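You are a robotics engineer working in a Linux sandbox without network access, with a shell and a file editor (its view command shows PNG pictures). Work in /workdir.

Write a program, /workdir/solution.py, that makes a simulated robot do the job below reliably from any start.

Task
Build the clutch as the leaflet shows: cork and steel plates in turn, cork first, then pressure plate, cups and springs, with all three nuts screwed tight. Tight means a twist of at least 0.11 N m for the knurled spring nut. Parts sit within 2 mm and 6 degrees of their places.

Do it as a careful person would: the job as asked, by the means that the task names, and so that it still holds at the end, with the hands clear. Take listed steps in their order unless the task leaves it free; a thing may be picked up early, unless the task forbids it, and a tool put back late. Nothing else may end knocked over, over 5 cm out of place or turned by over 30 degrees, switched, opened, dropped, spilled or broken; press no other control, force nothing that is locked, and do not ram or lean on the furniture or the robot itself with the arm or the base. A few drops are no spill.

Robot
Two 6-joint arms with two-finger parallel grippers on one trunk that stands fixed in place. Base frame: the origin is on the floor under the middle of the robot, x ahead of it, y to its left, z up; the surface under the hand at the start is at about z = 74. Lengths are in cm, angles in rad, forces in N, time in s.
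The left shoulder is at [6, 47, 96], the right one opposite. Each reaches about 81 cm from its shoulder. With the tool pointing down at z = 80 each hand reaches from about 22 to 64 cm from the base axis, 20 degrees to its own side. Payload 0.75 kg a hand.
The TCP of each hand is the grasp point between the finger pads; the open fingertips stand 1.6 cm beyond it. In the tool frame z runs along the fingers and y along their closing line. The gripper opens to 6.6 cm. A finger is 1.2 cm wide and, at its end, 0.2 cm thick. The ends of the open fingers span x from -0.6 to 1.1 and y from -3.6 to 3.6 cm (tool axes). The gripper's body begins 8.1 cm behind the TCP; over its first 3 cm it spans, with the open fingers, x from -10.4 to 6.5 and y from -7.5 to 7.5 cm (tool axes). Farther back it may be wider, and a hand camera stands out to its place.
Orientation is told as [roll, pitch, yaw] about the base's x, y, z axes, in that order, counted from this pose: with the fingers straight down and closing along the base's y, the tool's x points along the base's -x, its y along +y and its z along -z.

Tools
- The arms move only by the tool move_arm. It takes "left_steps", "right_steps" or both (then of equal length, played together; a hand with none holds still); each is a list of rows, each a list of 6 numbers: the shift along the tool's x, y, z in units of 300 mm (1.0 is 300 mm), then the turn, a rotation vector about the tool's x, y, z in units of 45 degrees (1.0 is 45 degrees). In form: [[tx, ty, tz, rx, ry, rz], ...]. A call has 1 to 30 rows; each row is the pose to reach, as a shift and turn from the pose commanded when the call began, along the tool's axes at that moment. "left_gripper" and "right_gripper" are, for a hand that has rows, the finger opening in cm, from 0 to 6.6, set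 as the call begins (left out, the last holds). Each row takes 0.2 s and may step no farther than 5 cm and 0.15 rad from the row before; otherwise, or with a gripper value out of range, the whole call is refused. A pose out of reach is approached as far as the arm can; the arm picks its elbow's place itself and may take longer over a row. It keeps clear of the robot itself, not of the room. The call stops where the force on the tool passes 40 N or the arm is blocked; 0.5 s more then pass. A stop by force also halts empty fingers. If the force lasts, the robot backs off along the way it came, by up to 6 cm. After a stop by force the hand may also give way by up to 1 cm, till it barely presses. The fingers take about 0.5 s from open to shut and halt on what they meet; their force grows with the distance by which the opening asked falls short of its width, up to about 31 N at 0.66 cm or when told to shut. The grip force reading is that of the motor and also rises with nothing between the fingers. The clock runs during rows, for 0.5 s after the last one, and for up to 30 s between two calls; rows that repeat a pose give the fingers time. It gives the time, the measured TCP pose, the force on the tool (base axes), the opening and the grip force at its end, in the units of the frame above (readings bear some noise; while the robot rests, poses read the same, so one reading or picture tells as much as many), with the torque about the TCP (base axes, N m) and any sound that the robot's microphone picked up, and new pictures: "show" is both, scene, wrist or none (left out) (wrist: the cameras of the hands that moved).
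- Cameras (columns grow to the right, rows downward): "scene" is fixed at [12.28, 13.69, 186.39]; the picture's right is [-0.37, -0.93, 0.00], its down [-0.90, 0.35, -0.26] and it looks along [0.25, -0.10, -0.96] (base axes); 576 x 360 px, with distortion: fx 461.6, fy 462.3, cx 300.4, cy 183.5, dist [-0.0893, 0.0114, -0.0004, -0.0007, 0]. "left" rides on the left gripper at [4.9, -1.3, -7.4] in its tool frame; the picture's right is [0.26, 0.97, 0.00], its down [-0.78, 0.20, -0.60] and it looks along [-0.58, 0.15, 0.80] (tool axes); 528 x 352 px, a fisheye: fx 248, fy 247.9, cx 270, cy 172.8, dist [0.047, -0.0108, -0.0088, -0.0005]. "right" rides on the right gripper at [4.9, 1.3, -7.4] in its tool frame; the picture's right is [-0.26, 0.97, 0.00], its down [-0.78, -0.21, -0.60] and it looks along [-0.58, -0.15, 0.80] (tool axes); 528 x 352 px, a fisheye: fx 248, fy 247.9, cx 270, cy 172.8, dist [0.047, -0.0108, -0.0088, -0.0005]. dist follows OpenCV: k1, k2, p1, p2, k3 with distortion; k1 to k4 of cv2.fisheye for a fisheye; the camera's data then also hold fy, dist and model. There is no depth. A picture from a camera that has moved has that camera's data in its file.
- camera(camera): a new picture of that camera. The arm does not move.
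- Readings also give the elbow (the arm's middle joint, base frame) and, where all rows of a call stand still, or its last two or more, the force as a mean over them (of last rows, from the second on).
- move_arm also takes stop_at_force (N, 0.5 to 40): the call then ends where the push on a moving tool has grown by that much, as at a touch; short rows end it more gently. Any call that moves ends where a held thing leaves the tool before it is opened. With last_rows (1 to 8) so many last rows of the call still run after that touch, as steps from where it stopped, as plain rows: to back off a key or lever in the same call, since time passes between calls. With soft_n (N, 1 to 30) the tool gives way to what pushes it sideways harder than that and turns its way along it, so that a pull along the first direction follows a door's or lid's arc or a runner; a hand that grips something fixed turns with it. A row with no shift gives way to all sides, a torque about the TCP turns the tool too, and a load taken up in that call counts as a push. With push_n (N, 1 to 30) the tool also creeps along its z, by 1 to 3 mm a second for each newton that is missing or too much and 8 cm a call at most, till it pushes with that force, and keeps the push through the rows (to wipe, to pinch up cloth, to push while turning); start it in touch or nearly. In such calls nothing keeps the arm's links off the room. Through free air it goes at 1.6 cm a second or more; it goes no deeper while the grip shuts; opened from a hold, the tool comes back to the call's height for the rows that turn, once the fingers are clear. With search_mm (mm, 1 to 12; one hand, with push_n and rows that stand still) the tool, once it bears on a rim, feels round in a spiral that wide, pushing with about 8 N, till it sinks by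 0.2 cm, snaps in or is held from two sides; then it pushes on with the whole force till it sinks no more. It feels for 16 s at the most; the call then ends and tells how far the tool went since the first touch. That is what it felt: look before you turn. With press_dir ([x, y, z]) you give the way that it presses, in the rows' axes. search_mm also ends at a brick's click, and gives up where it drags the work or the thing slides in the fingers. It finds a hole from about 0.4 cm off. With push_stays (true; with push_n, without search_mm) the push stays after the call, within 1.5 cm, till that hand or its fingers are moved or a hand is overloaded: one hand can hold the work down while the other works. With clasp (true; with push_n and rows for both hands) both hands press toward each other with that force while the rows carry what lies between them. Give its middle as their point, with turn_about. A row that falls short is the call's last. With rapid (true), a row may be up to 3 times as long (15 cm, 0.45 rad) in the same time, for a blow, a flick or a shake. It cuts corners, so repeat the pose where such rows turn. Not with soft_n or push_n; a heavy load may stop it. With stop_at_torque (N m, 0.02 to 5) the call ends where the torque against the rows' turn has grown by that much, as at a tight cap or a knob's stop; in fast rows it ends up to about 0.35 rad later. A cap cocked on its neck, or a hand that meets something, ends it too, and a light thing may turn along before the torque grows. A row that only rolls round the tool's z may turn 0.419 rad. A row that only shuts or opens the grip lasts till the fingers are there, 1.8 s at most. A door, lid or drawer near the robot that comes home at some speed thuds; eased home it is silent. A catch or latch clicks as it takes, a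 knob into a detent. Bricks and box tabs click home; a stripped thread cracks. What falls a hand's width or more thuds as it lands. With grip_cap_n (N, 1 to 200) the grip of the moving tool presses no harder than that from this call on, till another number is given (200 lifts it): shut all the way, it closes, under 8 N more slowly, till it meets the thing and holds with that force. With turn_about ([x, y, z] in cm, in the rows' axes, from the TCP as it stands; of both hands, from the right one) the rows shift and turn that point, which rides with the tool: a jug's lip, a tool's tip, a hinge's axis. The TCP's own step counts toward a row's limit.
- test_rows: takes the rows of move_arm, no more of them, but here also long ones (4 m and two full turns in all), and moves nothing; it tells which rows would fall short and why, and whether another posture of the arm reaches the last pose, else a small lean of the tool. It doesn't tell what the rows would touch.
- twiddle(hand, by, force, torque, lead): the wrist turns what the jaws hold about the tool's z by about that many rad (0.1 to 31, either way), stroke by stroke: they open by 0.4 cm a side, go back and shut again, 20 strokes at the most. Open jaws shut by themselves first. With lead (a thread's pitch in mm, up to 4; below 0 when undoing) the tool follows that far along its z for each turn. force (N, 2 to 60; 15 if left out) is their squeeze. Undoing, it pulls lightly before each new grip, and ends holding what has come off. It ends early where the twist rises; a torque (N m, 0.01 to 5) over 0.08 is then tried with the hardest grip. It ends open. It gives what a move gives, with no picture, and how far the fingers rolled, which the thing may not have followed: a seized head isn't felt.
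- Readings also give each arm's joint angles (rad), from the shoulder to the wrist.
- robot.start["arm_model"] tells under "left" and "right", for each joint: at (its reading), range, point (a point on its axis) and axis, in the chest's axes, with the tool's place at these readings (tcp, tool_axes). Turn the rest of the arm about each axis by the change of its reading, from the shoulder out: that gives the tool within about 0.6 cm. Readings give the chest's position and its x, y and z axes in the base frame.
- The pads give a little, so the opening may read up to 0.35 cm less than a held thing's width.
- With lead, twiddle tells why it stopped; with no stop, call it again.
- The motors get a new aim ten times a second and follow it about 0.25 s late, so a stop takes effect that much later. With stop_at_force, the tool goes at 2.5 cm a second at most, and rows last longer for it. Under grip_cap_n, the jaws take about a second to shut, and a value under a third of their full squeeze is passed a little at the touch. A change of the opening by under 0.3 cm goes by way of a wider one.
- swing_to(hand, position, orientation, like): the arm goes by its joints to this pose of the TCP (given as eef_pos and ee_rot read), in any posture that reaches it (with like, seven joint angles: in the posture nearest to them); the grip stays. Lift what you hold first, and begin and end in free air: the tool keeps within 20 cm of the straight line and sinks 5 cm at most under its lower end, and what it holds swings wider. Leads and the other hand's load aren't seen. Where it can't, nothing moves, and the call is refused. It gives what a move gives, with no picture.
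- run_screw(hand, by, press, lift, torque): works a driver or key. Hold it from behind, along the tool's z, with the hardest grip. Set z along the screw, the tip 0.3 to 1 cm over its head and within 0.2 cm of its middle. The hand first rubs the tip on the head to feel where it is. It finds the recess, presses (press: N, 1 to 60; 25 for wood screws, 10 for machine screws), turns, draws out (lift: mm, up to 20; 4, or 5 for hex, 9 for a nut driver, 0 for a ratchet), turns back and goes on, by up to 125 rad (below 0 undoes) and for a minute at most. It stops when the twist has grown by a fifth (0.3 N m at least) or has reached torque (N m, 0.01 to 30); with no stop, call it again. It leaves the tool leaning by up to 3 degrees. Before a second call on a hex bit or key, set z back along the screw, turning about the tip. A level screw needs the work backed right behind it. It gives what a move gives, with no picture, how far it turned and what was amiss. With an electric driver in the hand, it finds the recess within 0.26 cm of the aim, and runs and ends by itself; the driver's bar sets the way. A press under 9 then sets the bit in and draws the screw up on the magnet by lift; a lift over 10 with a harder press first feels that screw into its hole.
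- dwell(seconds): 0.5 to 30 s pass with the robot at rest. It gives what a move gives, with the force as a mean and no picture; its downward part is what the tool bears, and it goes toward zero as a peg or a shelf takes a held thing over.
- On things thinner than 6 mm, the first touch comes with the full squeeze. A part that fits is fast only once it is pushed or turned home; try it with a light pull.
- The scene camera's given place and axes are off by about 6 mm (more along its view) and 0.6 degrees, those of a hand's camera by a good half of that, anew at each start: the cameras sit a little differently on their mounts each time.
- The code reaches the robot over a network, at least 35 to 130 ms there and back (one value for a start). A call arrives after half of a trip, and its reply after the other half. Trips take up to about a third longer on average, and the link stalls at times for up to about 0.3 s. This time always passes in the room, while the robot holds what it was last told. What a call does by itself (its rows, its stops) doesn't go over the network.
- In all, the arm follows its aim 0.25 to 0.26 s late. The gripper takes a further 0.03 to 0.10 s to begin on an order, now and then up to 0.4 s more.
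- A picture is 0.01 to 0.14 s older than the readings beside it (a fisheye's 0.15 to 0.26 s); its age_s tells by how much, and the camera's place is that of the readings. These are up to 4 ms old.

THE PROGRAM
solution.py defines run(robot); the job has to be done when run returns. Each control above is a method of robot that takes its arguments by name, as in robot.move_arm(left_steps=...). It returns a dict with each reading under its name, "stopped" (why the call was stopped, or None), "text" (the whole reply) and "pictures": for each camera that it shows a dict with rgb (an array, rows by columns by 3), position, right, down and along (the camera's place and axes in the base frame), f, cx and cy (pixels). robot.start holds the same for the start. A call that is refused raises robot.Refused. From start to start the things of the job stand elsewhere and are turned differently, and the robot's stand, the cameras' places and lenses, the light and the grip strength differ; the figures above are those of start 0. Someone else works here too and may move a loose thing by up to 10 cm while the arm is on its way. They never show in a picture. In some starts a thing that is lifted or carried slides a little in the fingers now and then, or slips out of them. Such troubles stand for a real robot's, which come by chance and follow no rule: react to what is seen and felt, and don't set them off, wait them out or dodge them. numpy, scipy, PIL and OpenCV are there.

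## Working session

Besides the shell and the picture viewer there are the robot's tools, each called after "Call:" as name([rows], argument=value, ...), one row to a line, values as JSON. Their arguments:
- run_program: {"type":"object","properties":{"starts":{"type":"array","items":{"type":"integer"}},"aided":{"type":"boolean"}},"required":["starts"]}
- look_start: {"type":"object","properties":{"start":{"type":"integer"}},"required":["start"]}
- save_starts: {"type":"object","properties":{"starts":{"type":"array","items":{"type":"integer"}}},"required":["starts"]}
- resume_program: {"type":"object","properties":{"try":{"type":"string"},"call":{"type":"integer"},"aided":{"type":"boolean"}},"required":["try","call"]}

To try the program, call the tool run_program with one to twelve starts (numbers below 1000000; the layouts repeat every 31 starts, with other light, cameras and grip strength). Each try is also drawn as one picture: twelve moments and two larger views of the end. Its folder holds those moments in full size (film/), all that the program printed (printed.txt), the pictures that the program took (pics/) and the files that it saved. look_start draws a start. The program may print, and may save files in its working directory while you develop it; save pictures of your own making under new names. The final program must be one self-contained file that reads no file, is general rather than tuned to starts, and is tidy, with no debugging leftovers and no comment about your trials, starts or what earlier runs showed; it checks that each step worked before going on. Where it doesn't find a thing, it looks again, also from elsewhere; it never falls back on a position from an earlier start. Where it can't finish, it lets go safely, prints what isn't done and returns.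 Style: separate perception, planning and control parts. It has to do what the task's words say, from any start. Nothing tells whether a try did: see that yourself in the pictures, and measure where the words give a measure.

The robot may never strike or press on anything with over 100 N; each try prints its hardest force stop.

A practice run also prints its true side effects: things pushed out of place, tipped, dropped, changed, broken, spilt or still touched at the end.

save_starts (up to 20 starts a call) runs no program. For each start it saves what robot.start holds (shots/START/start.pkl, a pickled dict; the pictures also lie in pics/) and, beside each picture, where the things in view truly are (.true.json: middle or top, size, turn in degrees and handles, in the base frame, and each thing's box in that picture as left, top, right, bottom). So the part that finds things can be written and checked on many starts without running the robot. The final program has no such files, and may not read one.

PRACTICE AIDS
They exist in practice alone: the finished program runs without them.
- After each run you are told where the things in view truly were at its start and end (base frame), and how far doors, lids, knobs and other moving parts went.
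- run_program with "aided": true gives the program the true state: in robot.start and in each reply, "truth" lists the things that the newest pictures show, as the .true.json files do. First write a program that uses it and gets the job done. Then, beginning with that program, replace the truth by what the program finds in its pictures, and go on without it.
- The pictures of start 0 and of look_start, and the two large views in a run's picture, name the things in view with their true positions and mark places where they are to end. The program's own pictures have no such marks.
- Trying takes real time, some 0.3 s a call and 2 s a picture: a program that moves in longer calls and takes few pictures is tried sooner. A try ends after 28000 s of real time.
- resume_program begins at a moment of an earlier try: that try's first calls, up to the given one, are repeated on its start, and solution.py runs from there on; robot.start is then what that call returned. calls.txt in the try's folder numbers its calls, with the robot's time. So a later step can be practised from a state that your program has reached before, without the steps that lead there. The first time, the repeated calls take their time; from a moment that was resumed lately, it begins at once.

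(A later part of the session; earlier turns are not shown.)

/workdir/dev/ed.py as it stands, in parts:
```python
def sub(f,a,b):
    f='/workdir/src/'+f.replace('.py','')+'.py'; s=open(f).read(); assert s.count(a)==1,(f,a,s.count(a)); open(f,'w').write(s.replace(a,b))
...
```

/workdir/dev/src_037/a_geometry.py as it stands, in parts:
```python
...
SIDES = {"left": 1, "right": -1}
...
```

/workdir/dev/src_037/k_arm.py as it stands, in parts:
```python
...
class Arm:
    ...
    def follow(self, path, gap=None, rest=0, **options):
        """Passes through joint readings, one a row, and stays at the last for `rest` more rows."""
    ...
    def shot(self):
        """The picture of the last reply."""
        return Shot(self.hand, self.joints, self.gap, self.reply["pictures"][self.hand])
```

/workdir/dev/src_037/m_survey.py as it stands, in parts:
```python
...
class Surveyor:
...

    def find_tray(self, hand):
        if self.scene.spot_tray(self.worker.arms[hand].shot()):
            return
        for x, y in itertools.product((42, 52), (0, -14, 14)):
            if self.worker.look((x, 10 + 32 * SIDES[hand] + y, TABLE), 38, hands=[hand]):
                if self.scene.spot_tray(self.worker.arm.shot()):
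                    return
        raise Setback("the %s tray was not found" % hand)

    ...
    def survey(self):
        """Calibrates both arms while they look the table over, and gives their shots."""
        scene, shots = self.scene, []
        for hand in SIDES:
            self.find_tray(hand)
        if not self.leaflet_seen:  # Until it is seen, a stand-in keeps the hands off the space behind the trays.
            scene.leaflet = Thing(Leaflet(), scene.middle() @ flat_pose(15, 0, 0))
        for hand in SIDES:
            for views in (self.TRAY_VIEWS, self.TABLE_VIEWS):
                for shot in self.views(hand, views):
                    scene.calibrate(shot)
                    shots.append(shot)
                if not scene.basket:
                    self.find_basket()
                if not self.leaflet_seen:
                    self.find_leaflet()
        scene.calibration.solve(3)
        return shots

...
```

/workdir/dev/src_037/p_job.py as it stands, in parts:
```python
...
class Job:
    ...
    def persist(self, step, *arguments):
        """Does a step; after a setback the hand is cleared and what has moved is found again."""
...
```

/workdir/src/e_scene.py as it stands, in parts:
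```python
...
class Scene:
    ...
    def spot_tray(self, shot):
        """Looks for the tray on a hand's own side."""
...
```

```bash
cd /workdir; cat src/p_job.py; cat build.sh; grep -n "def find_tray" -B2 -A50 src/c_vision.py
```

```text
# --------------------------------------------------------------------------
# The job
# --------------------------------------------------------------------------

class Job:
    """Fills the seats of the basket one after the other, trying again after a setback."""

    MOST_TRIES, MOST_MOVES = 14, 7

    def __init__(self, robot):
        self.worker = Worker(robot)
        self.scene, self.planner = self.worker.scene, self.worker.planner
        self.surveyor, self.fitter = Surveyor(self.worker), Fitter(self.worker)
        self.runner = NutRunner(self.fitter)
        self.open_seats = seats(Basket())
        self.loose_nuts, self.shifted = 0, []

    def persist(self, step, *arguments):
        """Does a step; after a setback the hand is cleared and what has moved is found again."""
        reason = None
        for _ in range(self.MOST_TRIES):
            try:
                if reason:
                    self.recover()
                return step(*arguments)
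            except Setback as setback:
                note('SETBACK', setback)
                print("Setback:", setback)
                reason = str(setback)
        raise Impasse(reason)

    def recover(self):
        self.planner.shun_attempt()
        self.worker.withdraw()
        if self.scene.basket_lost:
            self.surveyor.find_basket()
        self.surveyor.follow_leads()

    def clear_away(self, part):
        """Moves a part out of the way, and looks for what it may have hidden."""
        move, place = self.planner.aside(part), part.pose
        note('ASIDE', part.shape.name, '%.2f' % move.cost, move.hand)
        if not np.isfinite(move.cost):
            raise Impasse("there is no room for the %s" % part.shape.name)
        self.worker.pick(part, move)
        self.shifted.append(part)
        if isinstance(part.shape, Plate) and self.scene.missing(SteelPlate) > 0:
            self.scene.leads.append(Thing(SteelPlate(), place))
        self.worker.put_down(move.place)
        self.surveyor.follow_leads()

    def make_room(self, part):
        """Shifts what keeps a part from its seat: another part, or else the basket."""
        blocker = self.planner.in_the_way(part, self.open_seats[0])
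        if blocker:
            return self.clear_away(blocker)
        drag = None if self.scene.is_on_basket(part) else self.planner.making_room(part)
        note('MAKE ROOM', drag and (drag.hand, drag.shift))
        if drag is None:
            self.surveyor.distrust(part)
            raise Setback("the %s cannot be taken from where it seems to lie" % part.shape.name)
        before = self.scene.basket.pose
        try:
            self.worker.drag_basket(drag)
        finally:
            self.worker.withdraw()
            self.surveyor.find_basket()
            self.scene.basket_dragged += (self.scene.basket.pose - before)[:3, 3] * (1, 1, 0)

    def uncover_steel(self):
        """Takes the pressure plate off the steel plates, which it may hide."""
        scene = self.scene
        if scene.missing(PressurePlate) > 0:
            self.surveyor.search(PressurePlate())
        for lid in of_kind(scene.parts, PressurePlate):
            if lid not in self.shifted and (scene.missing(SteelPlate) > 0 or any(
                    lid in scene.lying_on(plate) for plate in of_kind(scene.parts, SteelPlate))):
                self.clear_away(lid)

    def free_parts(self, shape):
        """Parts of a kind that can be taken; if there are none, one is uncovered or searched for."""
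        scene = self.scene
        if isinstance(shape, SteelPlate):
            self.uncover_steel()
        for part in list(filter(scene.is_on_basket, scene.parts)):
            if part.shape.name != shape.name:
                self.clear_away(part)
        for _ in range(4):
            known = of_kind(scene.parts, shape)
            free = list(filter(scene.is_on_basket, known)) or [part for part in known if not scene.lying_on(part)]
            if free:
                return free
            if known:
                self.clear_away(scene.lying_on(known[0])[0])
            elif not self.surveyor.search(shape):
                break
        raise Impasse("no %s was found" % shape.name)

    def fetch(self, seat):
        """Gets a part into a hand that can bring it to the seat, setting it down on the way if need be."""
        for _ in range(self.MOST_MOVES):
            plans = [(self.planner.to_seat(part, seat), part) for part in self.free_parts(seat.shape)]
            plan, part = min(plans, key=lambda option: option[0].cost)
            note('MOVE', part.shape.name, '%.2f' % plan.cost, plan.move.hand, plan.move.hold and round(plan.move.hold.lean / DEG), plan.last, tell(part.pose))
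            if not np.isfinite(plan.cost):
                self.make_room(part)
                continue
            self.worker.pick(part, plan.move)
            if plan.last:
                return
            self.worker.put_down(plan.move.place)
        raise Setback("the %s did not get to its seat" % seat.shape.name)

    def mount(self, seat):
        """Brings a part to its seat, unless a try that failed may have left one there, and makes sure of it."""
        is_nut, picture = isinstance(seat.shape, Nut), None
        if not (self.scene.seat_unchecked and self.scene.missing(seat.shape) > 0):
            self.fetch(seat)
            (self.runner.start if is_nut else self.fitter.insert)(seat)
            picture = self.worker.picture()
        self.fitter.check_seat(seat, picture)
        if is_nut and not self.runner.tighten(seat):
            self.loose_nuts += 1

    def fill(self, seat):
        self.persist(self.mount, seat)
        self.scene.basket.shape.mounted.append(Thing(seat.shape, seat.pose))
        self.scene.seat_unchecked = False
        self.open_seats.pop(0)

    def build(self):
        self.persist(self.surveyor.take_stock)
        while self.open_seats:
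            self.fill(self.open_seats[0])

    def finish(self):
        """Leaves both hands empty and clear, and tells what is not done."""
        worker = self.worker
        for _ in range(3):
            try:
                if worker.load:
                    worker.withdraw()
                for hand in sorted(SIDES, key=lambda hand: hand != worker.arm.hand):
                    worker.park(hand)
                break
            except (Setback, Impasse) as trouble:
                print("Setback:", trouble)
        if self.open_seats:
            print("Not put in:", ", ".join(seat.shape.name for seat in self.open_seats))
        if self.loose_nuts:
            print("Not felt to be tight: %d of the nuts" % self.loose_nuts)
        if not self.open_seats and not self.loose_nuts:
            print("The clutch is built, and all three nuts are tight.")


def run(robot):
    job = Job(robot)
    try:
        job.build()
    except Exception as trouble:  # Whatever ends the work, the hands still have to let go and get clear.
        print("Cannot go on:", trouble)
    job.finish()
#!/bin/bash
# build.sh -> final solution.py (notes stripped);  build.sh exp.py -> solution.py with harness + experiment
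cd /workdir
if [ -z "$1" ]; then cat src/*.py | grep -v '^\s*note(' > solution.py
else (echo "import os;os.environ['OPENBLAS_NUM_THREADS']='1'"; cat src/*.py dev/harness.py "$@") > solution.py; fi
python3 -m py_compile solution.py && wc -l solution.py
289-
290-
291:def find_tray(picture, tray, centre, reach):
292-    """The fit of a tray near a point on the table, or None if none shows there; the camera's pose may be far off."""
293-    view = FlatView(picture, centre + tray.top * UP, reach + tray.size, 0.4)
294-    matches = view.matches(tray.outline(), np.arange(-20, 21, 4) * DEG, 0.7, 2 + int(reach / 5))
295-    fits = [fit_shape(picture, tray, raised(place, -tray.top), doubt(2, 2, 4, 3), WIDE_SPREADS)
296-            for _, place in matches if apart(place, pose(None, centre)) < reach + 8]
297-    return max((fit for fit in fits if tray_merit(picture, tray, fit) > 0.45), key=merit, default=None)
298-
299-
300-def find_leaflet(picture, leaflet, guess):
301-    poses = slid(guess, 16, 1.0, np.arange(-16, 17, 4) * DEG)
302-    best = np.argsort(-edge_scores(picture, leaflet, poses, 4))[:40:8]
303-    return max((fit_shape(picture, leaflet, poses[k], doubt(2, 0.3, 0.5, 3), WIDE_SPREADS) for k in best), key=merit)
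304-
305-
306-def turned_fit(picture, shape, guess, prior):
307-    """Fits a round shape whose centre is about known but not its turn."""
308-    period = 2 * np.pi / shape.symmetry
309-    poses = slid(guess, 0.2, 0.2, np.arange(-period / 2, period / 2, 3 * DEG))
310-    start = poses[np.argmax(edge_scores(picture, shape, poses, 1.0))]
311-    return fit_shape(picture, shape, start, prior)
312-
313-
314-def screened_fit(picture, shape, guess, prior, screens):
315-    """Fits a shape that lies very close to a guess, and that other things partly hide."""
316-    return fit_shape(picture, Screened(shape, guess, screens, picture.camera), guess, prior, (2, 1.2, 0.8, 0.7))
317-
318-
319-def best_turned(picture, shape, fit, prior, screens=()):
320-    """A part's fit, or one at another turn about its axis if that is clearly better borne out."""
321-    if not shape.symmetry:
322-        return fit
323-    period = 2 * np.pi / shape.symmetry
324-    poses = slid(fit.pose, 0, 1, wrap(np.arange(6 * DEG, period - 5 * DEG, 2 * DEG), period))
325-    scores = edge_scores(picture, shape, poses, 1.0).astype(np.float32)
326-    starts = [poses[k] for k, _ in peaks_of(scores[:, None], 3, 3)]
327-    other = max((screened_fit(picture, shape, start, prior, screens) for start in starts), key=merit)
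328-    return other if merit(other) > merit(fit) + 0.03 else fit
329-
330-
331-def find_plates(picture, shape, centre, reach, count, prior):
332-    """Fits of a kind of plate that lies about level with a point and within reach of it."""
333-    view = FlatView(picture, centre, reach + 6, 0.16)
334-    return [turned_fit(picture, shape, place, prior)
335-            for score, place in view.matches(shape.outline(), [0.0], 0.16, count) if score > 0.12]
336-
337-
338-def find_leaning_plates(picture, shape, centre, reach, count):
339-    """Fits of a kind of plate that leans in any way within reach of a point."""
340-    sight, matches, starts = unit(picture.camera[:3, 3] - centre), [], []
341-    leanings = [turn(lean * heading(bearing)) for lean in np.arange(12, 70, 13) * DEG
```

```bash
cd /workdir; cat src/k_arm.py; grep -n "def spot_tray" -A22 src/e_scene.py; grep -n "\.shot()\|\"pictures\"" src/*.py
```

```text
# --------------------------------------------------------------------------
# Control: one arm
# --------------------------------------------------------------------------

class Arm:
    """Moves one hand to true poses.

    A joint follows its aim only once that lies beyond the joint's friction (PLAY) and its
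    sag, so the aims are led by that much; `slack` is where each aim lies within the play.
    """

    PLAY = np.array([2.5, 5.0, 5.0, 1.5, 1.5, 4.0]) * 1e-3
    LOADED_PLAY = np.array([0.0, 0.011, 0.0, 0.0, 0.0, 0.0])
    LIGHT = np.array([0, 0, 0, 1, 1, 1])
    SAG = np.array([-0.022, -0.02, 0.0])
    ROW_SHIFT, ROW_TURN, MOST_ROWS = 4.0, 0.13, 30
    HAUL_LEAD, BLOCKING_FORCE = 0.003, 12.0

    def __init__(self, robot, hand, calibration):
        self.robot, self.hand, self.calibration = robot, hand, calibration
        self.linkage = calibration.linkage[hand]
        self.slack, self.lag = np.zeros(6), np.zeros(6)
        self.read(robot.start)

    def read(self, reply):
        self.joints = self.linkage.joints(read_tool(reply, self.hand))
        self.gap, self.squeeze = reply[self.hand + "_finger_gap"], reply[self.hand + "_finger_force"]
        self.force, self.torque = (np.array(reply[self.hand + name]) for name in ("_contact_force", "_wrist_torque"))
        self.reply = reply

    def tool(self):
        return self.calibration.tool(self.hand, self.joints)

    def joints_for(self, tool):
        return self.calibration.joints(self.hand, tool, 0.15)

    def holds(self, width):
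        """Whether something of about this width keeps the shut fingers apart."""
        return max(width - 0.8, 0.5) < self.gap < width + 0.4

    def play(self, joints):
        return self.PLAY + self.LOADED_PLAY * self.linkage.levers(joints)[0]

    def aim(self, joints, slack):
        aim = joints + slack
        aim[Calibration.SAGGING] += self.SAG * self.linkage.levers(joints)
        return aim

    def aims(self, path):
        """The poses to command for passing through joint readings, and the readings and slack at the end."""
        slack, before = self.slack * self.LIGHT, self.joints
        poses = [self.linkage.forward(self.aim(self.joints, self.slack))]
        for joints in path:
            moving = np.abs(joints - before) > 4e-4
            slack = np.where(moving, self.play(joints) * np.sign(joints - before), slack)
            before = np.where(moving, joints, before)
            last, following = poses[-1], self.linkage.forward(self.aim(before, slack))
            step = step_between(last, following)
            count = 1 + int(max(np.linalg.norm(step[:3]) / 4.9, np.linalg.norm(step[3:]) / 0.147))
            poses += [blend(last, following, (k + 1) / count) for k in range(count)]
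        return poses, before, slack

    def send(self, steps, gap=None, **options):
        """Plays steps from the commanded pose, in cm and rad along the tool's axes."""
        rows = [list(np.r_[step[:3] / 30, step[3:] / (np.pi / 4)]) for step in np.array(steps, float)]
        if gap is not None:
            options[self.hand + "_gripper"] = float(np.clip(gap, 0, 6.6))
        try:
            self.read(self.robot.move_arm(**{self.hand + "_steps": rows}, **options))
        except self.robot.Refused as refusal:
            raise Setback("a move was refused: %s" % refusal) from refusal

    def follow(self, path, gap=None, rest=0, **options):
        """Passes through joint readings, one a row, and stays at the last for `rest` more rows."""
        poses, joints, slack = self.aims(path)
        if len(poses) - 1 + rest > self.MOST_ROWS:
            part = min(len(path) * 2 // 3, self.MOST_ROWS - 4)
            self.follow(path[:part], gap, **{**options, "show": "none"})
            return self.follow(path[part:], None, rest, **options)
        before, play = self.joints, self.play(joints)
        self.send([step_between(poses[0], aim) for aim in poses[1:] + poses[-1:] * rest], gap, **options)
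        self.lag = slack + joints - self.joints
        driven = (np.abs(slack) > 0.9 * play) & (np.abs(self.joints - before) > 1.5e-3)
        self.slack = np.clip(self.lag, -play, play)
        self.slack += 0.6 * driven * (slack - self.slack)
        self.heed_stop()

    def heed_block(self):
        """Notes that the last move fell short because the hand met something."""
        self.slack = self.lag

    def heed_stop(self):
        """A stop puts the aims where the joints are; any but the asked one on torque is a setback."""
        if self.reply["stopped"]:
            self.slack = self.joints - self.aim(self.joints, 0)
            if "left the tool" in self.reply["stopped"]:
                raise Slip("a part slipped out of the fingers")
            if "torque grew" not in self.reply["stopped"]:
                raise Setback(self.reply["stopped"])

    def roll(self, angle, pivot, stride=0.4, **options):
        """Turns the wrist alone, about a line along the fingers; this shakes the other joints to their aims."""
        count = 1 + int(abs(angle) / stride)
        self.send([np.r_[0, 0, 0, 0, 0, angle * (k + 1) / count] for k in range(count)],
                  turn_about=[float(pivot[0]), float(pivot[1]), 0.0], **options)
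        self.slack = self.slack * np.exp(-(angle / 3) ** 2)
        self.slack[5] = np.sign(angle) * self.PLAY[5]
        self.heed_stop()

    def swivel(self, angle, pivot, press=0.0, **options):
        """Turns the hand slowly clockwise about the vertical through a riding point, aiming lower by `press`."""
        shares, tool = np.linspace(0, 1, 2 + int(abs(angle) / 0.07))[1:], raised(self.tool(), -press)
        self.follow([self.joints_for(swivelled(tool, pivot, share * angle)) for share in shares], **options)

    def stir(self, tool, point, shifts, radii):
        """Circles a riding point about its place by the wrist, while the arm takes that place through shifts."""
        start, path = raised(self.tool(), self.miss(tool, point)[2]), []
        for k, (shift, radius) in enumerate(zip(shifts, radii)):
            goal = shifted(tool, shift + radius * heading(k))
            path.append(self.nudged(self.joints_for(shifted(start, shift)), goal, point))
        self.follow(path)
        self.heed_block()

    def rows_for(self, start, end, stride):
        step = step_between(start, end)
        return 1 + int(max(np.linalg.norm(step[:3]) / stride, np.linalg.norm(step[3:]) / self.ROW_TURN))

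    def glide(self, tool, stride=2.0, **options):
        """Goes straight to a pose."""
        start = self.tool()
        count = self.rows_for(start, tool, stride)
        self.follow([self.joints_for(blend(start, tool, (k + 1) / count)) for k in range(count)], **options)

    def travel(self, waypoints, **options):
        """Goes through joint readings, easing in and out."""
        corners = np.array([self.joints] + list(waypoints))
        fine = np.concatenate([np.linspace(a, b, 20, endpoint=False) for a, b in zip(corners, corners[1:])]
                              + [corners[-1:]])
        tools = [self.linkage.forward(joints) for joints in fine]
        steps = np.array([step_between(a, b) for a, b in zip(tools, tools[1:])])
        costs = np.maximum(np.linalg.norm(steps[:, :3], axis=1) / self.ROW_SHIFT,
                           np.linalg.norm(steps[:, 3:], axis=1) / self.ROW_TURN) + 1e-9
        progress = np.r_[0, np.cumsum(costs)]
        count = int(progress[-1] + 3)
        pace = np.minimum(np.minimum(np.arange(count), np.arange(count)[::-1]) * 0.35 + 0.3, 1.0)
        marks = np.cumsum(pace) / pace.sum() * progress[-1]
        self.follow(np.array([np.interp(marks, progress, column) for column in fine.T]).T, **options)

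    def miss(self, tool, point):
        """How far a point riding with the tool is from where a pose would put it, and the turn about the vertical."""
        return self.miss_at(self.joints, tool, point)

    def miss_at(self, joints, tool, point):
        now = self.calibration.tool(self.hand, joints)
        return np.r_[apply(tool, point) - apply(now, point), turn_vector(tool[:3, :3] @ now[:3, :3].T)[2]]

    def nudged(self, joints, tool, point):
        """Joint readings with the wrist so changed that a riding point is over its place."""
        joints = joints.copy()
        for _ in range(2):
            true = joints + self.calibration.offsets(self.hand, joints)
            axes, pivots = (rows[3:] for rows in self.linkage.axes(true))
            answer = np.c_[np.cross(axes, apply(tool, point) - pivots)[:, :2], axes[:, 2]].T
            joints[3:] += np.linalg.solve(answer, self.miss_at(joints, tool, point)[[0, 1, 3]])
        return joints

    def edge(self, tool, point, stride=1.0, **options):
        """Brings a riding point to its place: the height by the arm, the rest by the wrist, which has little play."""
        rise = self.miss(tool, point)[2]
        at_height = self.joints_for(raised(self.tool(), rise)) if abs(rise) > 0.12 else self.joints
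        joints = self.nudged(at_height, tool, point)
        count = 1 + int(max(abs(rise) / stride, np.abs(joints - self.joints).max() / self.ROW_TURN))
        self.follow(np.linspace(self.joints, joints, count + 1)[1:], **options)
        note('    edge %.2f' % rise, self.miss(tool, point))

    def descend(self, tool, point):
        """Lowers a riding point to its place in ever shorter steps; tells whether nothing stopped it short."""
        shortfall, surplus, blocked = 0.0, np.zeros(6), False
        for _ in range(5):
            left = -self.miss(tool, point)[2]
            if left < 0.13 or blocked:
                break
            aim = raised(tool, min(0.25 * left, 0.35) * (left > 0.2))
            self.edge(aim, point, 0.4)
            shortfall += max(-self.miss(aim, point)[2], 0)
            surplus += self.lag - self.slack
            blocked = shortfall > 0.7 or self.force[2] > self.BLOCKING_FORCE
        if blocked:
            self.slack = self.slack + surplus
        return self.miss(tool, point)[2] > -0.3

    def haul(self, shift):
        """Draws the basket along by aiming ever farther beyond it, mostly with the first joint; then eases off."""
        start, way, length, aimed = self.tool(), unit(shift), np.linalg.norm(shift), 0.0
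        lead = np.r_[self.HAUL_LEAD * np.cross(start[:3, 3] - self.linkage.shoulder, way)[2], np.zeros(5)]
        for _ in range(8):
            done = (self.tool() - start)[:3, 3] @ way
            note('haul %.2f of %.2f' % (done, aimed), (self.tool() - start)[:3, 3], lead[0], self.reply[self.hand + '_contact_force'], self.gap)
            if done > length - 0.3 or aimed > done + 3:
                break
            marks = np.linspace(aimed, aimed + min(length - done, 1.5), 7)[1:]
            self.follow([self.joints_for(shifted(start, mark * way)) + min(mark, 1) * lead for mark in marks], rest=1)
            self.heed_block()
            aimed = marks[-1]
        self.glide(shifted(self.tool(), -0.1 * way), rest=2)

    def alight(self, tool, point, within):
        """Comes down to a pose in free air, from above again if it sank too far."""
        for _ in range(3):
            self.descend(tool, point)
            self.settle(tool, point, 0.1, 2)
            if self.miss(tool, point)[2] < within:
                return
            self.edge(raised(tool, 0.1), point, 0.4)

    def settle(self, tool, point, within=0.07, tries=4):
        """Corrects the hand till the readings put a riding point over its place."""
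        for _ in range(tries):
            miss = self.miss(tool, point)
            if np.hypot(miss[0], miss[1]) < within and abs(miss[3]) < 0.012:
                return
            self.edge(raised(tool, -miss[2]), point)

    def grip(self, gap, **options):
        self.follow([self.joints], gap, rest=2, **options)

    def shot(self):
        """The picture of the last reply."""
        return Shot(self.hand, self.joints, self.gap, self.reply["pictures"][self.hand])


32:    def spot_tray(self, shot):
33-        """Looks for the tray on a hand's own side."""
34-        hand, side = shot.hand, SIDES[shot.hand]
35-        self.calibration.learn_mount(shot)
36-        if hand not in self.trays:
37-            picture = self.calibration.picture(shot)
38-            fit = find_tray(picture, Tray(side), np.array([48, 10 + 32 * side, TABLE]), 22)
39-            if fit:
40-                self.trays[hand] = Thing(Tray(side), standing(fit.pose))
41-                self.calibration.record(shot, picture, self.trays[hand], fit)
42-                self.calibration.solve(4)
43-        return hand in self.trays
44-
45-    def spot_basket(self, picture, centre, reach):
46-        shape = self.basket.shape if self.basket else Basket()
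47-        fit = find_basket(picture, shape, centre, reach, self.basket and yaw_of(self.basket.pose))
48-        note('basket', tell(fit.pose), merit(fit))
49-        if merit(fit) > 0.38:
50-            self.basket, self.basket_lost = Thing(shape, standing(fit.pose)), False
51-        return merit(fit) > 0.38
52-
53-    def spot_leaflet(self, picture):
54-        fit = find_leaflet(picture, Leaflet(), self.middle() @ flat_pose(18, 0, 0))
src/d_calibration.py:40:            self.mount[hand] = inverse(read_tool(start, hand)) @ read_camera(start["pictures"][hand])
src/k_arm.py:229:        return Shot(self.hand, self.joints, self.gap, self.reply["pictures"][self.hand])
src/l_work.py:60:        return self.scene.calibration.picture(self.arm.shot())
src/m_survey.py:23:                yield self.worker.arm.shot()
src/m_survey.py:26:        if self.scene.spot_tray(self.worker.arms[hand].shot()):
src/m_survey.py:30:                if self.scene.spot_tray(self.worker.arm.shot()):
src/m_survey.py:150:                shots.append(self.worker.arm.shot())
```

```bash
cd /workdir; sed -n 1,140p src/l_work.py; ls runs | tail -8; ls runs/039_start503*; cat runs/039_start503*/printed.txt | tail -30
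```

```text
# --------------------------------------------------------------------------
# Control: looking, picking up and putting down
# --------------------------------------------------------------------------

SEE = {"rest": 2, "show": "wrist"}


class Load:
    """A part in a hand, its pose in the tool's frame, and the pose from which it was taken."""

    def __init__(self, part, hold, held, origin):
        self.part, self.hold, self.held, self.origin = part, hold, held, origin
        self.shape = part.shape

    def points(self):
        return apply(self.held, self.shape.extent())

    def foot(self):
        """The middle of the part's underside, in the tool's frame."""
        return apply(self.held, self.shape.bottom * UP)

    def true_hold(self):
        return self.hold._replace(tool=inverse(self.held))


class Worker:
    """Handles the loose parts, with one arm at a time."""

    def __init__(self, robot):
        self.scene = Scene(robot.start)
        self.space = Space(self.scene)
        self.planner = Planner(self.scene, self.space)
        self.arms = {hand: Arm(robot, hand, self.scene.calibration) for hand in SIDES}
        self.arm, self.load = self.arms["left"], None
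        self.parked = set()

    def park(self, hand):
        if hand not in self.parked:
            self.arm = self.arms[hand]
            self.go(pose(DOWNWARD, (32, 50 * SIDES[hand], 100)))
            self.parked.add(hand)

    def use(self, hand):
        """Makes a hand the working one, with the other out of its way."""
        for other in set(SIDES) - {hand}:
            self.park(other)
        self.arm = self.arms[hand]
        self.parked.discard(hand)

    def go(self, tool, **options):
        arm = self.arm
        points = [HAND_BODY, finger_points(max(arm.gap, options.get("gap") or 0))[::3]]
        points += [self.load.points()] if self.load else []
        arm.travel(self.space.route(arm.hand, arm.joints, arm.joints_for(tool), np.concatenate(points)), **options)

    def rise(self, height=Planner.HOVER):
        self.arm.glide(raised(self.arm.tool(), height), 1.5, **SEE)

    def picture(self):
        return self.scene.calibration.picture(self.arm.shot())

    def look(self, target, distance, spin=0.0, slant=0.0, facing=UP, hands=SIDES):
        """Takes a picture of a point with the hand that sees it best; gives None if none does."""
        views = []
        for hand in hands:
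            cost, tool = self.space.view(hand, np.asarray(target, float), distance, spin, slant, facing)
            views.append((cost + 0.25 * (hand != self.arm.hand), hand, tool))
        _, hand, tool = min(views, key=first)
        if tool is None:
            return None
        self.use(hand)
        self.go(tool, gap=6.6, **SEE)
        return self.picture()

    def sight(self, part, reach):
        """Finds a loose part anew in the newest picture, and gives the change of its pose."""
        place = self.scene.refit(self.picture(), part, reach)
        if place is None:
            self.scene.lose(part)
            raise Setback("the %s is not where it was" % part.shape.name)
        change, part.pose = place @ inverse(part.pose), place
        return change

    def pick(self, part, move):
        self.use(move.hand)
        arm, hold = self.arm, move.hold
        tool = self.planner.attempt = move.grasp @ hold.tool
        self.go(raised(tool, Planner.HOVER), gap=max(hold.width + ROOM, 4.0), **SEE)
        tool = self.sight(part, 1.2) @ tool
        arm.glide(raised(tool, 2.0), 1.0, **SEE)
        tool = self.sight(part, 0.4) @ tool
        arm.edge(raised(tool, 1.1), hold.pinch, gap=hold.width + ROOM + 0.3)
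        arm.settle(tool, hold.pinch, 0.2)
        if self.space.finger_gaps(apply(tool, Fingertips(hold.width + ROOM).ends()), part).min() > 0.1:
            arm.alight(tool, hold.pinch, 0.17 if isinstance(part.shape, Plate) else 0.3)
        else:
            arm.alight(raised(tool, 0.6), hold.pinch, 0.2)
            arm.descend(tool, hold.pinch)
        arm.grip(0)
        note('gap', arm.gap, 'of', hold.width, arm.miss(tool, hold.pinch))
        if abs(arm.gap - hold.width + 0.12) > 0.35:
            if arm.miss(tool, hold.pinch)[2] < -0.4:
                self.space.heed_halt(arm.hand, arm.joints)
            arm.grip(max(arm.gap, hold.width) + ROOM)
            self.planner.shun_attempt(3)
            self.scene.lose(part)
            raise Setback("the fingers missed the %s" % part.shape.name)
        held = inverse(arm.tool()) @ tool @ inverse(hold.tool)
        held[1, 3] -= apply(held, apply(hold.tool, hold.pinch))[1]
        self.load = Load(part, hold, held, tool @ inverse(hold.tool))
        self.scene.parts.remove(part)
        self.lift(part)
        self.check_load(firm=False)

    def lift(self, part):
        """Raises a part just gripped: out from under the basket's gear first, and over the studs if need be."""
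        scene, foot = self.scene, apply(part.pose, part.shape.extent())[:, 2].min()
        overlap = scene.under_gear(part.shape, part.pose) + 0.6
        if overlap > 0:
            outward = unit((part.pose - scene.basket.pose)[:3, 3] * (1, 1, 0))
            self.arm.glide(shifted(self.arm.tool(), overlap * outward + 0.5 * UP), 0.5)
        self.rise(max(Planner.HOVER, (TABLE + Basket.stud_top + 1 - foot) * scene.is_on_basket(part)))

    def check_load(self, firm=True):
        """Finds how the part lies in the fingers now, and gives the picture."""
        load, tool, picture = self.load, self.arm.tool(), self.picture()
        if not self.arm.holds(load.hold.width):
            raise Setback("the %s slipped out" % load.shape.name)
        fit = self.scene.refit_held(picture, tool, load.shape, load.held, firm)
        note('held', in_tool(load.held, inverse(tool) @ fit.pose), '%.2f %d gap %.2f' % (fit.support, fit.count, self.arm.gap), tell(fit.pose), true_near(load.shape, fit.pose))
        load.held, load.part.pose = inverse(tool) @ fit.pose, fit.pose
        return picture

    def let_go(self):
        """Opens the fingers a little; where they halt on something, the hand rises a little and opens them wider."""
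        arm, load, self.load = self.arm, self.load, None
        shut = arm.gap
        for count in range(3):
            with suppress(Setback):
                if count:
038_start494
038_start518
039_start490
039_start492
039_start495
039_start503
039_start513
039_start517
calls.txt
film
film.png
log.pkl
notes.txt
pics
printed.txt
solution.py
Traceback (most recent call last):
  File "solution.py", line 3479, in run
    job.persist(job.surveyor.take_stock)
    ~~~~~~~~~~~^^^^^^^^^^^^^^^^^^^^^^^^^
  File "solution.py", line 3224, in persist
    return step(*arguments)
  File "solution.py", line 2777, in take_stock
    scene, shots = self.scene, self.survey()
                               ~~~~~~~~~~~^^
  File "solution.py", line 2760, in survey
    self.find_tray(hand)
    ~~~~~~~~~~~~~~^^^^^^
  File "solution.py", line 2730, in find_tray
    if self.scene.spot_tray(self.worker.arms[hand].shot()):
                            ~~~~~~~~~~~~~~~~~~~~~~~~~~~^^
  File "solution.py", line 2500, in shot
    return Shot(self.hand, self.joints, self.gap, self.reply["pictures"][self.hand])
                                                  ~~~~~~~~~~~~~~~~~~~~~~^^^^^^^^^^^
KeyError: 'right'
```

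```bash
cd /workdir; cat > dev/e52.py <<'EOF'
from ed import *
sub('src/m_survey.py', '''    def find_tray(self, hand):
        if self.scene.spot_tray(self.worker.arms[hand].shot()):
            return
''', '''    def glance(self):
        """Looks for the trays from where the hands are."""
        for arm in self.worker.arms.values():
            self.scene.spot_tray(arm.shot())

    def find_tray(self, hand):
''')
sub('src/m_survey.py', '''        for hand in SIDES:
            self.find_tray(hand)
''', '''        for hand in SIDES:
            if hand not in scene.trays:
                self.find_tray(hand)
''')
sub('src/p_job.py', '''        self.persist(self.surveyor.take_stock)
''', '''        self.surveyor.glance()
        self.persist(self.surveyor.take_stock)
''')
sub('src/k_arm.py', '''        """The picture of the last reply."""
''', '''        """The picture of the last reply, or a new one if that has none."""
        if self.hand not in self.reply["pictures"]:
            self.follow([self.joints], show="wrist")
''')
EOF
cat dev/ed.py; PYTHONPATH=dev python3 dev/e52.py; cat exp/f2.py; ls runs/039_start503/pics; cat runs/039_start503/notes.txt | head; sed -n 275,290p src/c_vision.py; cat dev/lib.py | head -60
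```

```text
def sub(f,a,b):
    f='/workdir/src/'+f.replace('.py','')+'.py'; s=open(f).read(); assert s.count(a)==1,(f,a,s.count(a)); open(f,'w').write(s.replace(a,b))
def between(f,a,b,new):
    f='/workdir/src/'+f.replace('.py','')+'.py'; s=open(f).read(); assert s.count(a)==1,(f,a,s.count(a)); i=s.index(a); j=s.index(b,i) if b else len(s); open(f,'w').write(s[:i]+new+s[j:])
import resource
START=int(os.getcwd().split('_start')[-1]) if '_start' in os.getcwd() else 0
exec(open('/workdir/exp/modes.py').read())
class TimeUp(Exception): pass
def spoil(job,name,shift,yaw):
    insert=Fitter.insert;done=[]
    def bad(s,seat):
        if done or not seat.shape.name.startswith(name): return insert(s,seat)
        done.append(1);seat=s.bring(seat);seat=seat._replace(pose=shifted(seat.pose,shift)@pose(rot_z(yaw*DEG)));note('SPOILED')
        s.worker.arm.edge(s.over_seat(seat,s.OVER_WALL-.2),s.worker.load.foot());s.leave(4.5)
    Fitter.insert=bad
def drops(most,low=2,high=9):
    bring=Fitter.bring;count={};rng=np.random.default_rng(START)
    def dropping(s,seat):
        key=(seat.shape.name,seat.stud);w=s.worker
        turned=s.planner.in_basket(w.arm.hand,w.load.true_hold(),seat)[1]
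        if count.get(key,0)>=most or turned is None: return bring(s,seat)
        count[key]=count.get(key,0)+1;tool=s.over_seat(turned,12.0)
        shift=rng.uniform(low,high)*heading(w.space.bearing(w.arm.hand,tool[:3,3])+np.pi+rng.uniform(-1.7,1.7))
        w.go(shifted(tool,shift));note('DROPPING',seat.shape.name,shift);w.arm.grip(3.5);w.arm.grip(0,show='wrist')
        note('DROPPED',[(t['centre'],t['tilt']) for t in _robot[0].truth if t['name'].endswith(seat.shape.name) and np.hypot(*(t['centre']-s.scene.basket.pose[:3,3])[:2])<16])
        raise Slip('a part slipped out of the fingers')
    Fitter.bring=dropping
def small_drops():
    bring=Fitter.bring;done=set();rng=np.random.default_rng(START)
    def dropping(s,seat):
        key=(seat.shape.name,seat.stud);w=s.worker
        turned=s.planner.in_basket(w.arm.hand,w.load.true_hold(),seat)[1]
        if key in done or turned is None or isinstance(seat.shape,Plate): return bring(s,seat)
        done.add(key);kind=rng.integers(3);tool=s.over_seat(turned,12.0)
        if kind==1:
            mid=blend(raised(w.arm.tool(),max(tool[2,3]-2-w.arm.tool()[2,3],0)),tool,rng.uniform(.1,.8))
            if np.isfinite(w.space.strain(w.arm.hand,mid)) and w.space.clearance(apply(mid,HAND_BODY))>1: w.go(mid)
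        if kind==2: w.go(shifted(tool,rng.uniform(0,4)*heading(w.space.bearing(w.arm.hand,tool[:3,3])+np.pi+rng.uniform(-1.7,1.7))))
        at=(w.arm.tool()@w.load.held)[:3,3];note('DROPPING',seat.shape.name,kind,at);w.arm.grip(3.5);w.arm.grip(0,show='wrist')
        note('DROPPED',[(t['centre'],t['tilt']) for t in _robot[0].truth if t['name'].endswith(seat.shape.name) and np.hypot(*(t['centre']-at)[:2])<16])
        raise Slip('a part slipped out of the fingers')
    Fitter.bring=dropping;NutRunner.tighten=lambda s,seat:True
    fill=Job.fill
    def lenient(s,seat):
        try: fill(s,seat);note('FILLED',seat.shape.name)
        except Impasse as e:
            note('IMPASSE',e);s.scene.basket.shape.mounted.append(Thing(seat.shape,seat.pose));s.scene.seat_unchecked=False;s.open_seats.pop(0);s.worker.withdraw()
            for p in list(filter(s.scene.is_on_basket,s.scene.parts)): s.scene.parts.remove(p)
    Job.fill=lenient
def run(robot):
    t=time.time();robot=logged(robot);mode=MODES.get(START,'')
    send=Arm.send
    def timed(s,*a,**k):
        if time.time()-t>LIMIT: raise TimeUp
        return send(s,*a,**k)
    Arm.send=timed
    job=Job(robot)
    try:
        try:
            if 'rings' in mode: job.open_seats=job.open_seats[:8]
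            if 'steels' in mode:
                S=job.open_seats;job.open_seats=[S[0]]+[S[1]._replace(pose=raised(S[1].pose,.2*k)) for k in range(2 if START in SPOIL else 3)]
            if mode=='drops':
                S=job.open_seats;job.open_seats=[S[0],S[1],S[7]];drops(2)
            if 'sdrop' in mode: small_drops()
            if START in SPOIL: spoil(job,*SPOIL[START])
            job.persist(job.surveyor.take_stock)
            note('STOCK',[(s.name,job.scene.missing(s)) for s in (CorkPlate,SteelPlate,PressurePlate,Cup,Spring,Nut) if job.scene.missing(s)])
            if 'small' in mode:
                job.scene.basket.shape.mounted+=[Thing(s.shape,s.pose) for s in job.open_seats[:7]];del job.open_seats[:7]
                _m=Scene.missing;Scene.missing=lambda s,sh:0 if sh.name in('cork plate','steel plate') else _m(s,sh)
            while job.open_seats:
                note('SEAT',job.open_seats[0].shape.name,'sim %.0f real %.0f'%(robot.last['time'],time.time()-t));job.fill(job.open_seats[0])
        except Impasse as e: print('Cannot go on:',e);note('IMPASSE',e)
        job.finish()
    except TimeUp: print('time up')
    finally: note('END sim %.0f real %.0f cpu %.0f rss %.0f'%(robot.last['time'],time.time()-t,time.process_time(),resource.getrusage(0).ru_maxrss/1e3))
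000_left.json
000_left.png
000_right.json
000_right.png
000_scene.json
000_scene.png
002_left.json
002_left.png
[0] mount left [0.07 0.06 0.43] 0.80
[2] END sim 6 real 4 cpu 1 rss 112
    return fit.support * fit.count / (fit.count + 25)


def tone_of(picture, points):
    """The usual tones of the picture at some points, and how many of the points it shows."""
    pixels = picture.project(points)
    shown = pixels[picture.shows(pixels)]
    return np.median(tones_of(sample(picture.colour, shown)), axis=0) if len(shown) else np.zeros(3), len(shown)


def tray_merit(picture, tray, fit):
    """The merit of a tray's fit, or none unless a fair share of it shows as a white board."""
    tones, count = tone_of(picture, apply(fit.pose, tray.face()))
    return merit(fit) * (count > 0.2 * len(tray.face()) and tones[0] > picture.bright - 0.22 and tones[2] < 0.28)


import os,glob,pickle,json,sys
os.environ['OPENBLAS_NUM_THREADS']='1'
for f in sorted(glob.glob('/workdir/src/*.py')): exec(compile(open(f).read(),f,'exec'))
from mont import load,grid,save,up
np.set_printoptions(suppress=True,linewidth=200,precision=2)
def read_cam(d):
    u,_,v=np.linalg.svd(np.c_[d['right'],d['down'],d['along']]);return pose(u@v,d['position'])
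def overlay(pic,items,k=3,crop=None,mask=False,gamma=1):
    im=(255*(np.clip(pic.colour,0,255)/255)**gamma).astype(np.uint8)
    if mask: im[pic.free==0]=im[pic.free==0]//2+np.array([0,0,100],np.uint8)
    im=up(im,k).copy();U=[]
    for it,col in zip(items,[(0,255,0),(255,0,255),(0,255,255),(255,255,0)]*9):
        P,D,s=it[0].edges(pic.eye_in(it[1]));u=pic.project(apply(it[1],P[s]));u=u[pic.shows(u)];U.append(u)
        for a in u: cv2.circle(im,tuple(int(v) for v in ((a+.5)*k-.5)*4),3,col,-1,cv2.LINE_AA,2)
    if crop:
        u=np.concatenate(U);c=((u.min(0)+u.max(0))/2 if len(u) else np.array([264,100]))
        x0=int(np.clip(c[0]-crop[0]/2,0,528-crop[0]));y0=int(np.clip(c[1]-crop[1]/2,0,352-crop[1]))
        im=im[y0*k:(y0+crop[1])*k,x0*k:(x0+crop[0])*k]
    return np.ascontiguousarray(im)
def label(im,t):
    cv2.putText(im,t,(3,14),0,.5,(0,0,0),3);cv2.putText(im,t,(3,14),0,.5,(255,255,0),1);return im
def shape_bundle(views,names,prior,spreads=(2,1.5,1,1,.8,.7,.7),sig=.3):
    """views: [pic, shape, guess, pose]; tunes class attributes"""
    cls=type(views[0][1]);x0=np.array([getattr(cls,n) for n in names],float)
    for sp in spreads:
        H=np.eye(len(names))/sig**2;x=np.array([getattr(cls,n) for n in names],float);b=H@(x0-x)
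        for v in views:
            pic,sh,g,T=v;f=fit_shape(pic,sh,g,prior,(sp,),T);v[3]=T=f.pose
            eye=pic.eye_in(T);P,D,s=sh.edges(eye);s=s&pic.shows(pic.project(apply(T,P)))
            if s.sum()<8: continue
            m,w,J,_=edge_offsets(pic,T,P[s],D[s],sp);S=[];w=w*.15
            for n in names:
                a=getattr(cls,n);setattr(cls,n,a+1e-4);S.append(np.sum(J[:,:3]*(sh.edges(eye)[0]-P)[s],1)/1e-4);setattr(cls,n,a)
            S=np.array(S).T;A=np.linalg.inv(J.T*w@J+prior);C=S.T*w@J
            H+=S.T*w@S-C@A@C.T;b+=S.T*w@m-C@A@(J.T*w@m+prior@step_between(T,g))
        for n,v in zip(names,x+np.linalg.solve(H,b)): setattr(cls,n,float(v))
    print(', '.join('%s %.3f(%.3f)'%(n,getattr(cls,n),e) for n,e in zip(names,np.sqrt(np.diag(np.linalg.inv(H))))))
def start_pic(S,h):
    d=S['pictures'][h];pic=Picture(d,read_cam(d));f=None
    for hull in Fingertips(S[h+'_finger_gap']).hulls(): pic.hide(apply(f.pose,hull))
    return pic
def read_log(path):
    L=[]
    with open(glob.glob('/workdir/runs/%s/log.pkl'%path)[0],'rb') as f:
        while True:
            try: L.append(pickle.load(f))
            except EOFError: return L
def shots_of(L,cal):
    return [Shot(h,cal.linkage[h].joints(read_tool(r,h)),r[h+'_finger_gap'],r['pictures'][h]) for n,kw,r in L if isinstance(r,dict) for h in SIDES if h in r.get('pictures',{})]
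def standing(p): return flat_pose(p[0,3],p[1,3],TABLE,yaw_of(p))
def calibrate(L,most=40):
    S=L[0][2];cal=Calibration(S);SH=shots_of(L,cal);tr={};B=None
    for sh in SH[:2]:
        side=SIDES[sh.hand];cal.learn_mount(sh);pic=cal.picture(sh);f=find_tray(pic,Tray(side),np.array([48,10+32*side,74.]),22)
        tr[sh.hand]=Thing(Tray(side),standing(f.pose));cal.record(sh,pic,tr[sh.hand],f)
    cal.solve(4)
    for k,sh in enumerate(SH[2:most]):
        pic=cal.picture(sh)
        for t in tr.values():
            if pic.shows(pic.project(apply(t.pose,t.shape.edges(None)[0]))).mean()<.35: continueTraceback (most recent call last):
  File "/workdir/dev/e52.py", line 2, in <module>
    sub('src/m_survey.py', '''    def find_tray(self, hand):
    ~~~^^^^^^^^^^^^^^^^^^^^^^^^^^^^^^^^^^^^^^^^^^^^^^^^^^^^^
            if self.scene.spot_tray(self.worker.arms[hand].shot()):
            ^^^^^^^^^^^^^^^^^^^^^^^^^^^^^^^^^^^^^^^^^^^^^^^^^^^^^^^
    ...<6 lines>...
        def find_tray(self, hand):
        ^^^^^^^^^^^^^^^^^^^^^^^^^^
    ''')
    ^^^^
  File "/workdir/dev/ed.py", line 2, in sub
    f='/workdir/src/'+f.replace('.py','')+'.py'; s=open(f).read(); assert s.count(a)==1,(f,a,s.count(a)); open(f,'w').write(s.replace(a,b))
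                                                   ~~~~^^^
FileNotFoundError: [Errno 2] No such file or directory: '/workdir/src/src/m_survey.py'
```

Call:
save_starts(starts=[503])

```text
shots/503: start.pkl, pics/000_scene.true.json, pics/000_right.true.json, pics/000_left.true.json
```

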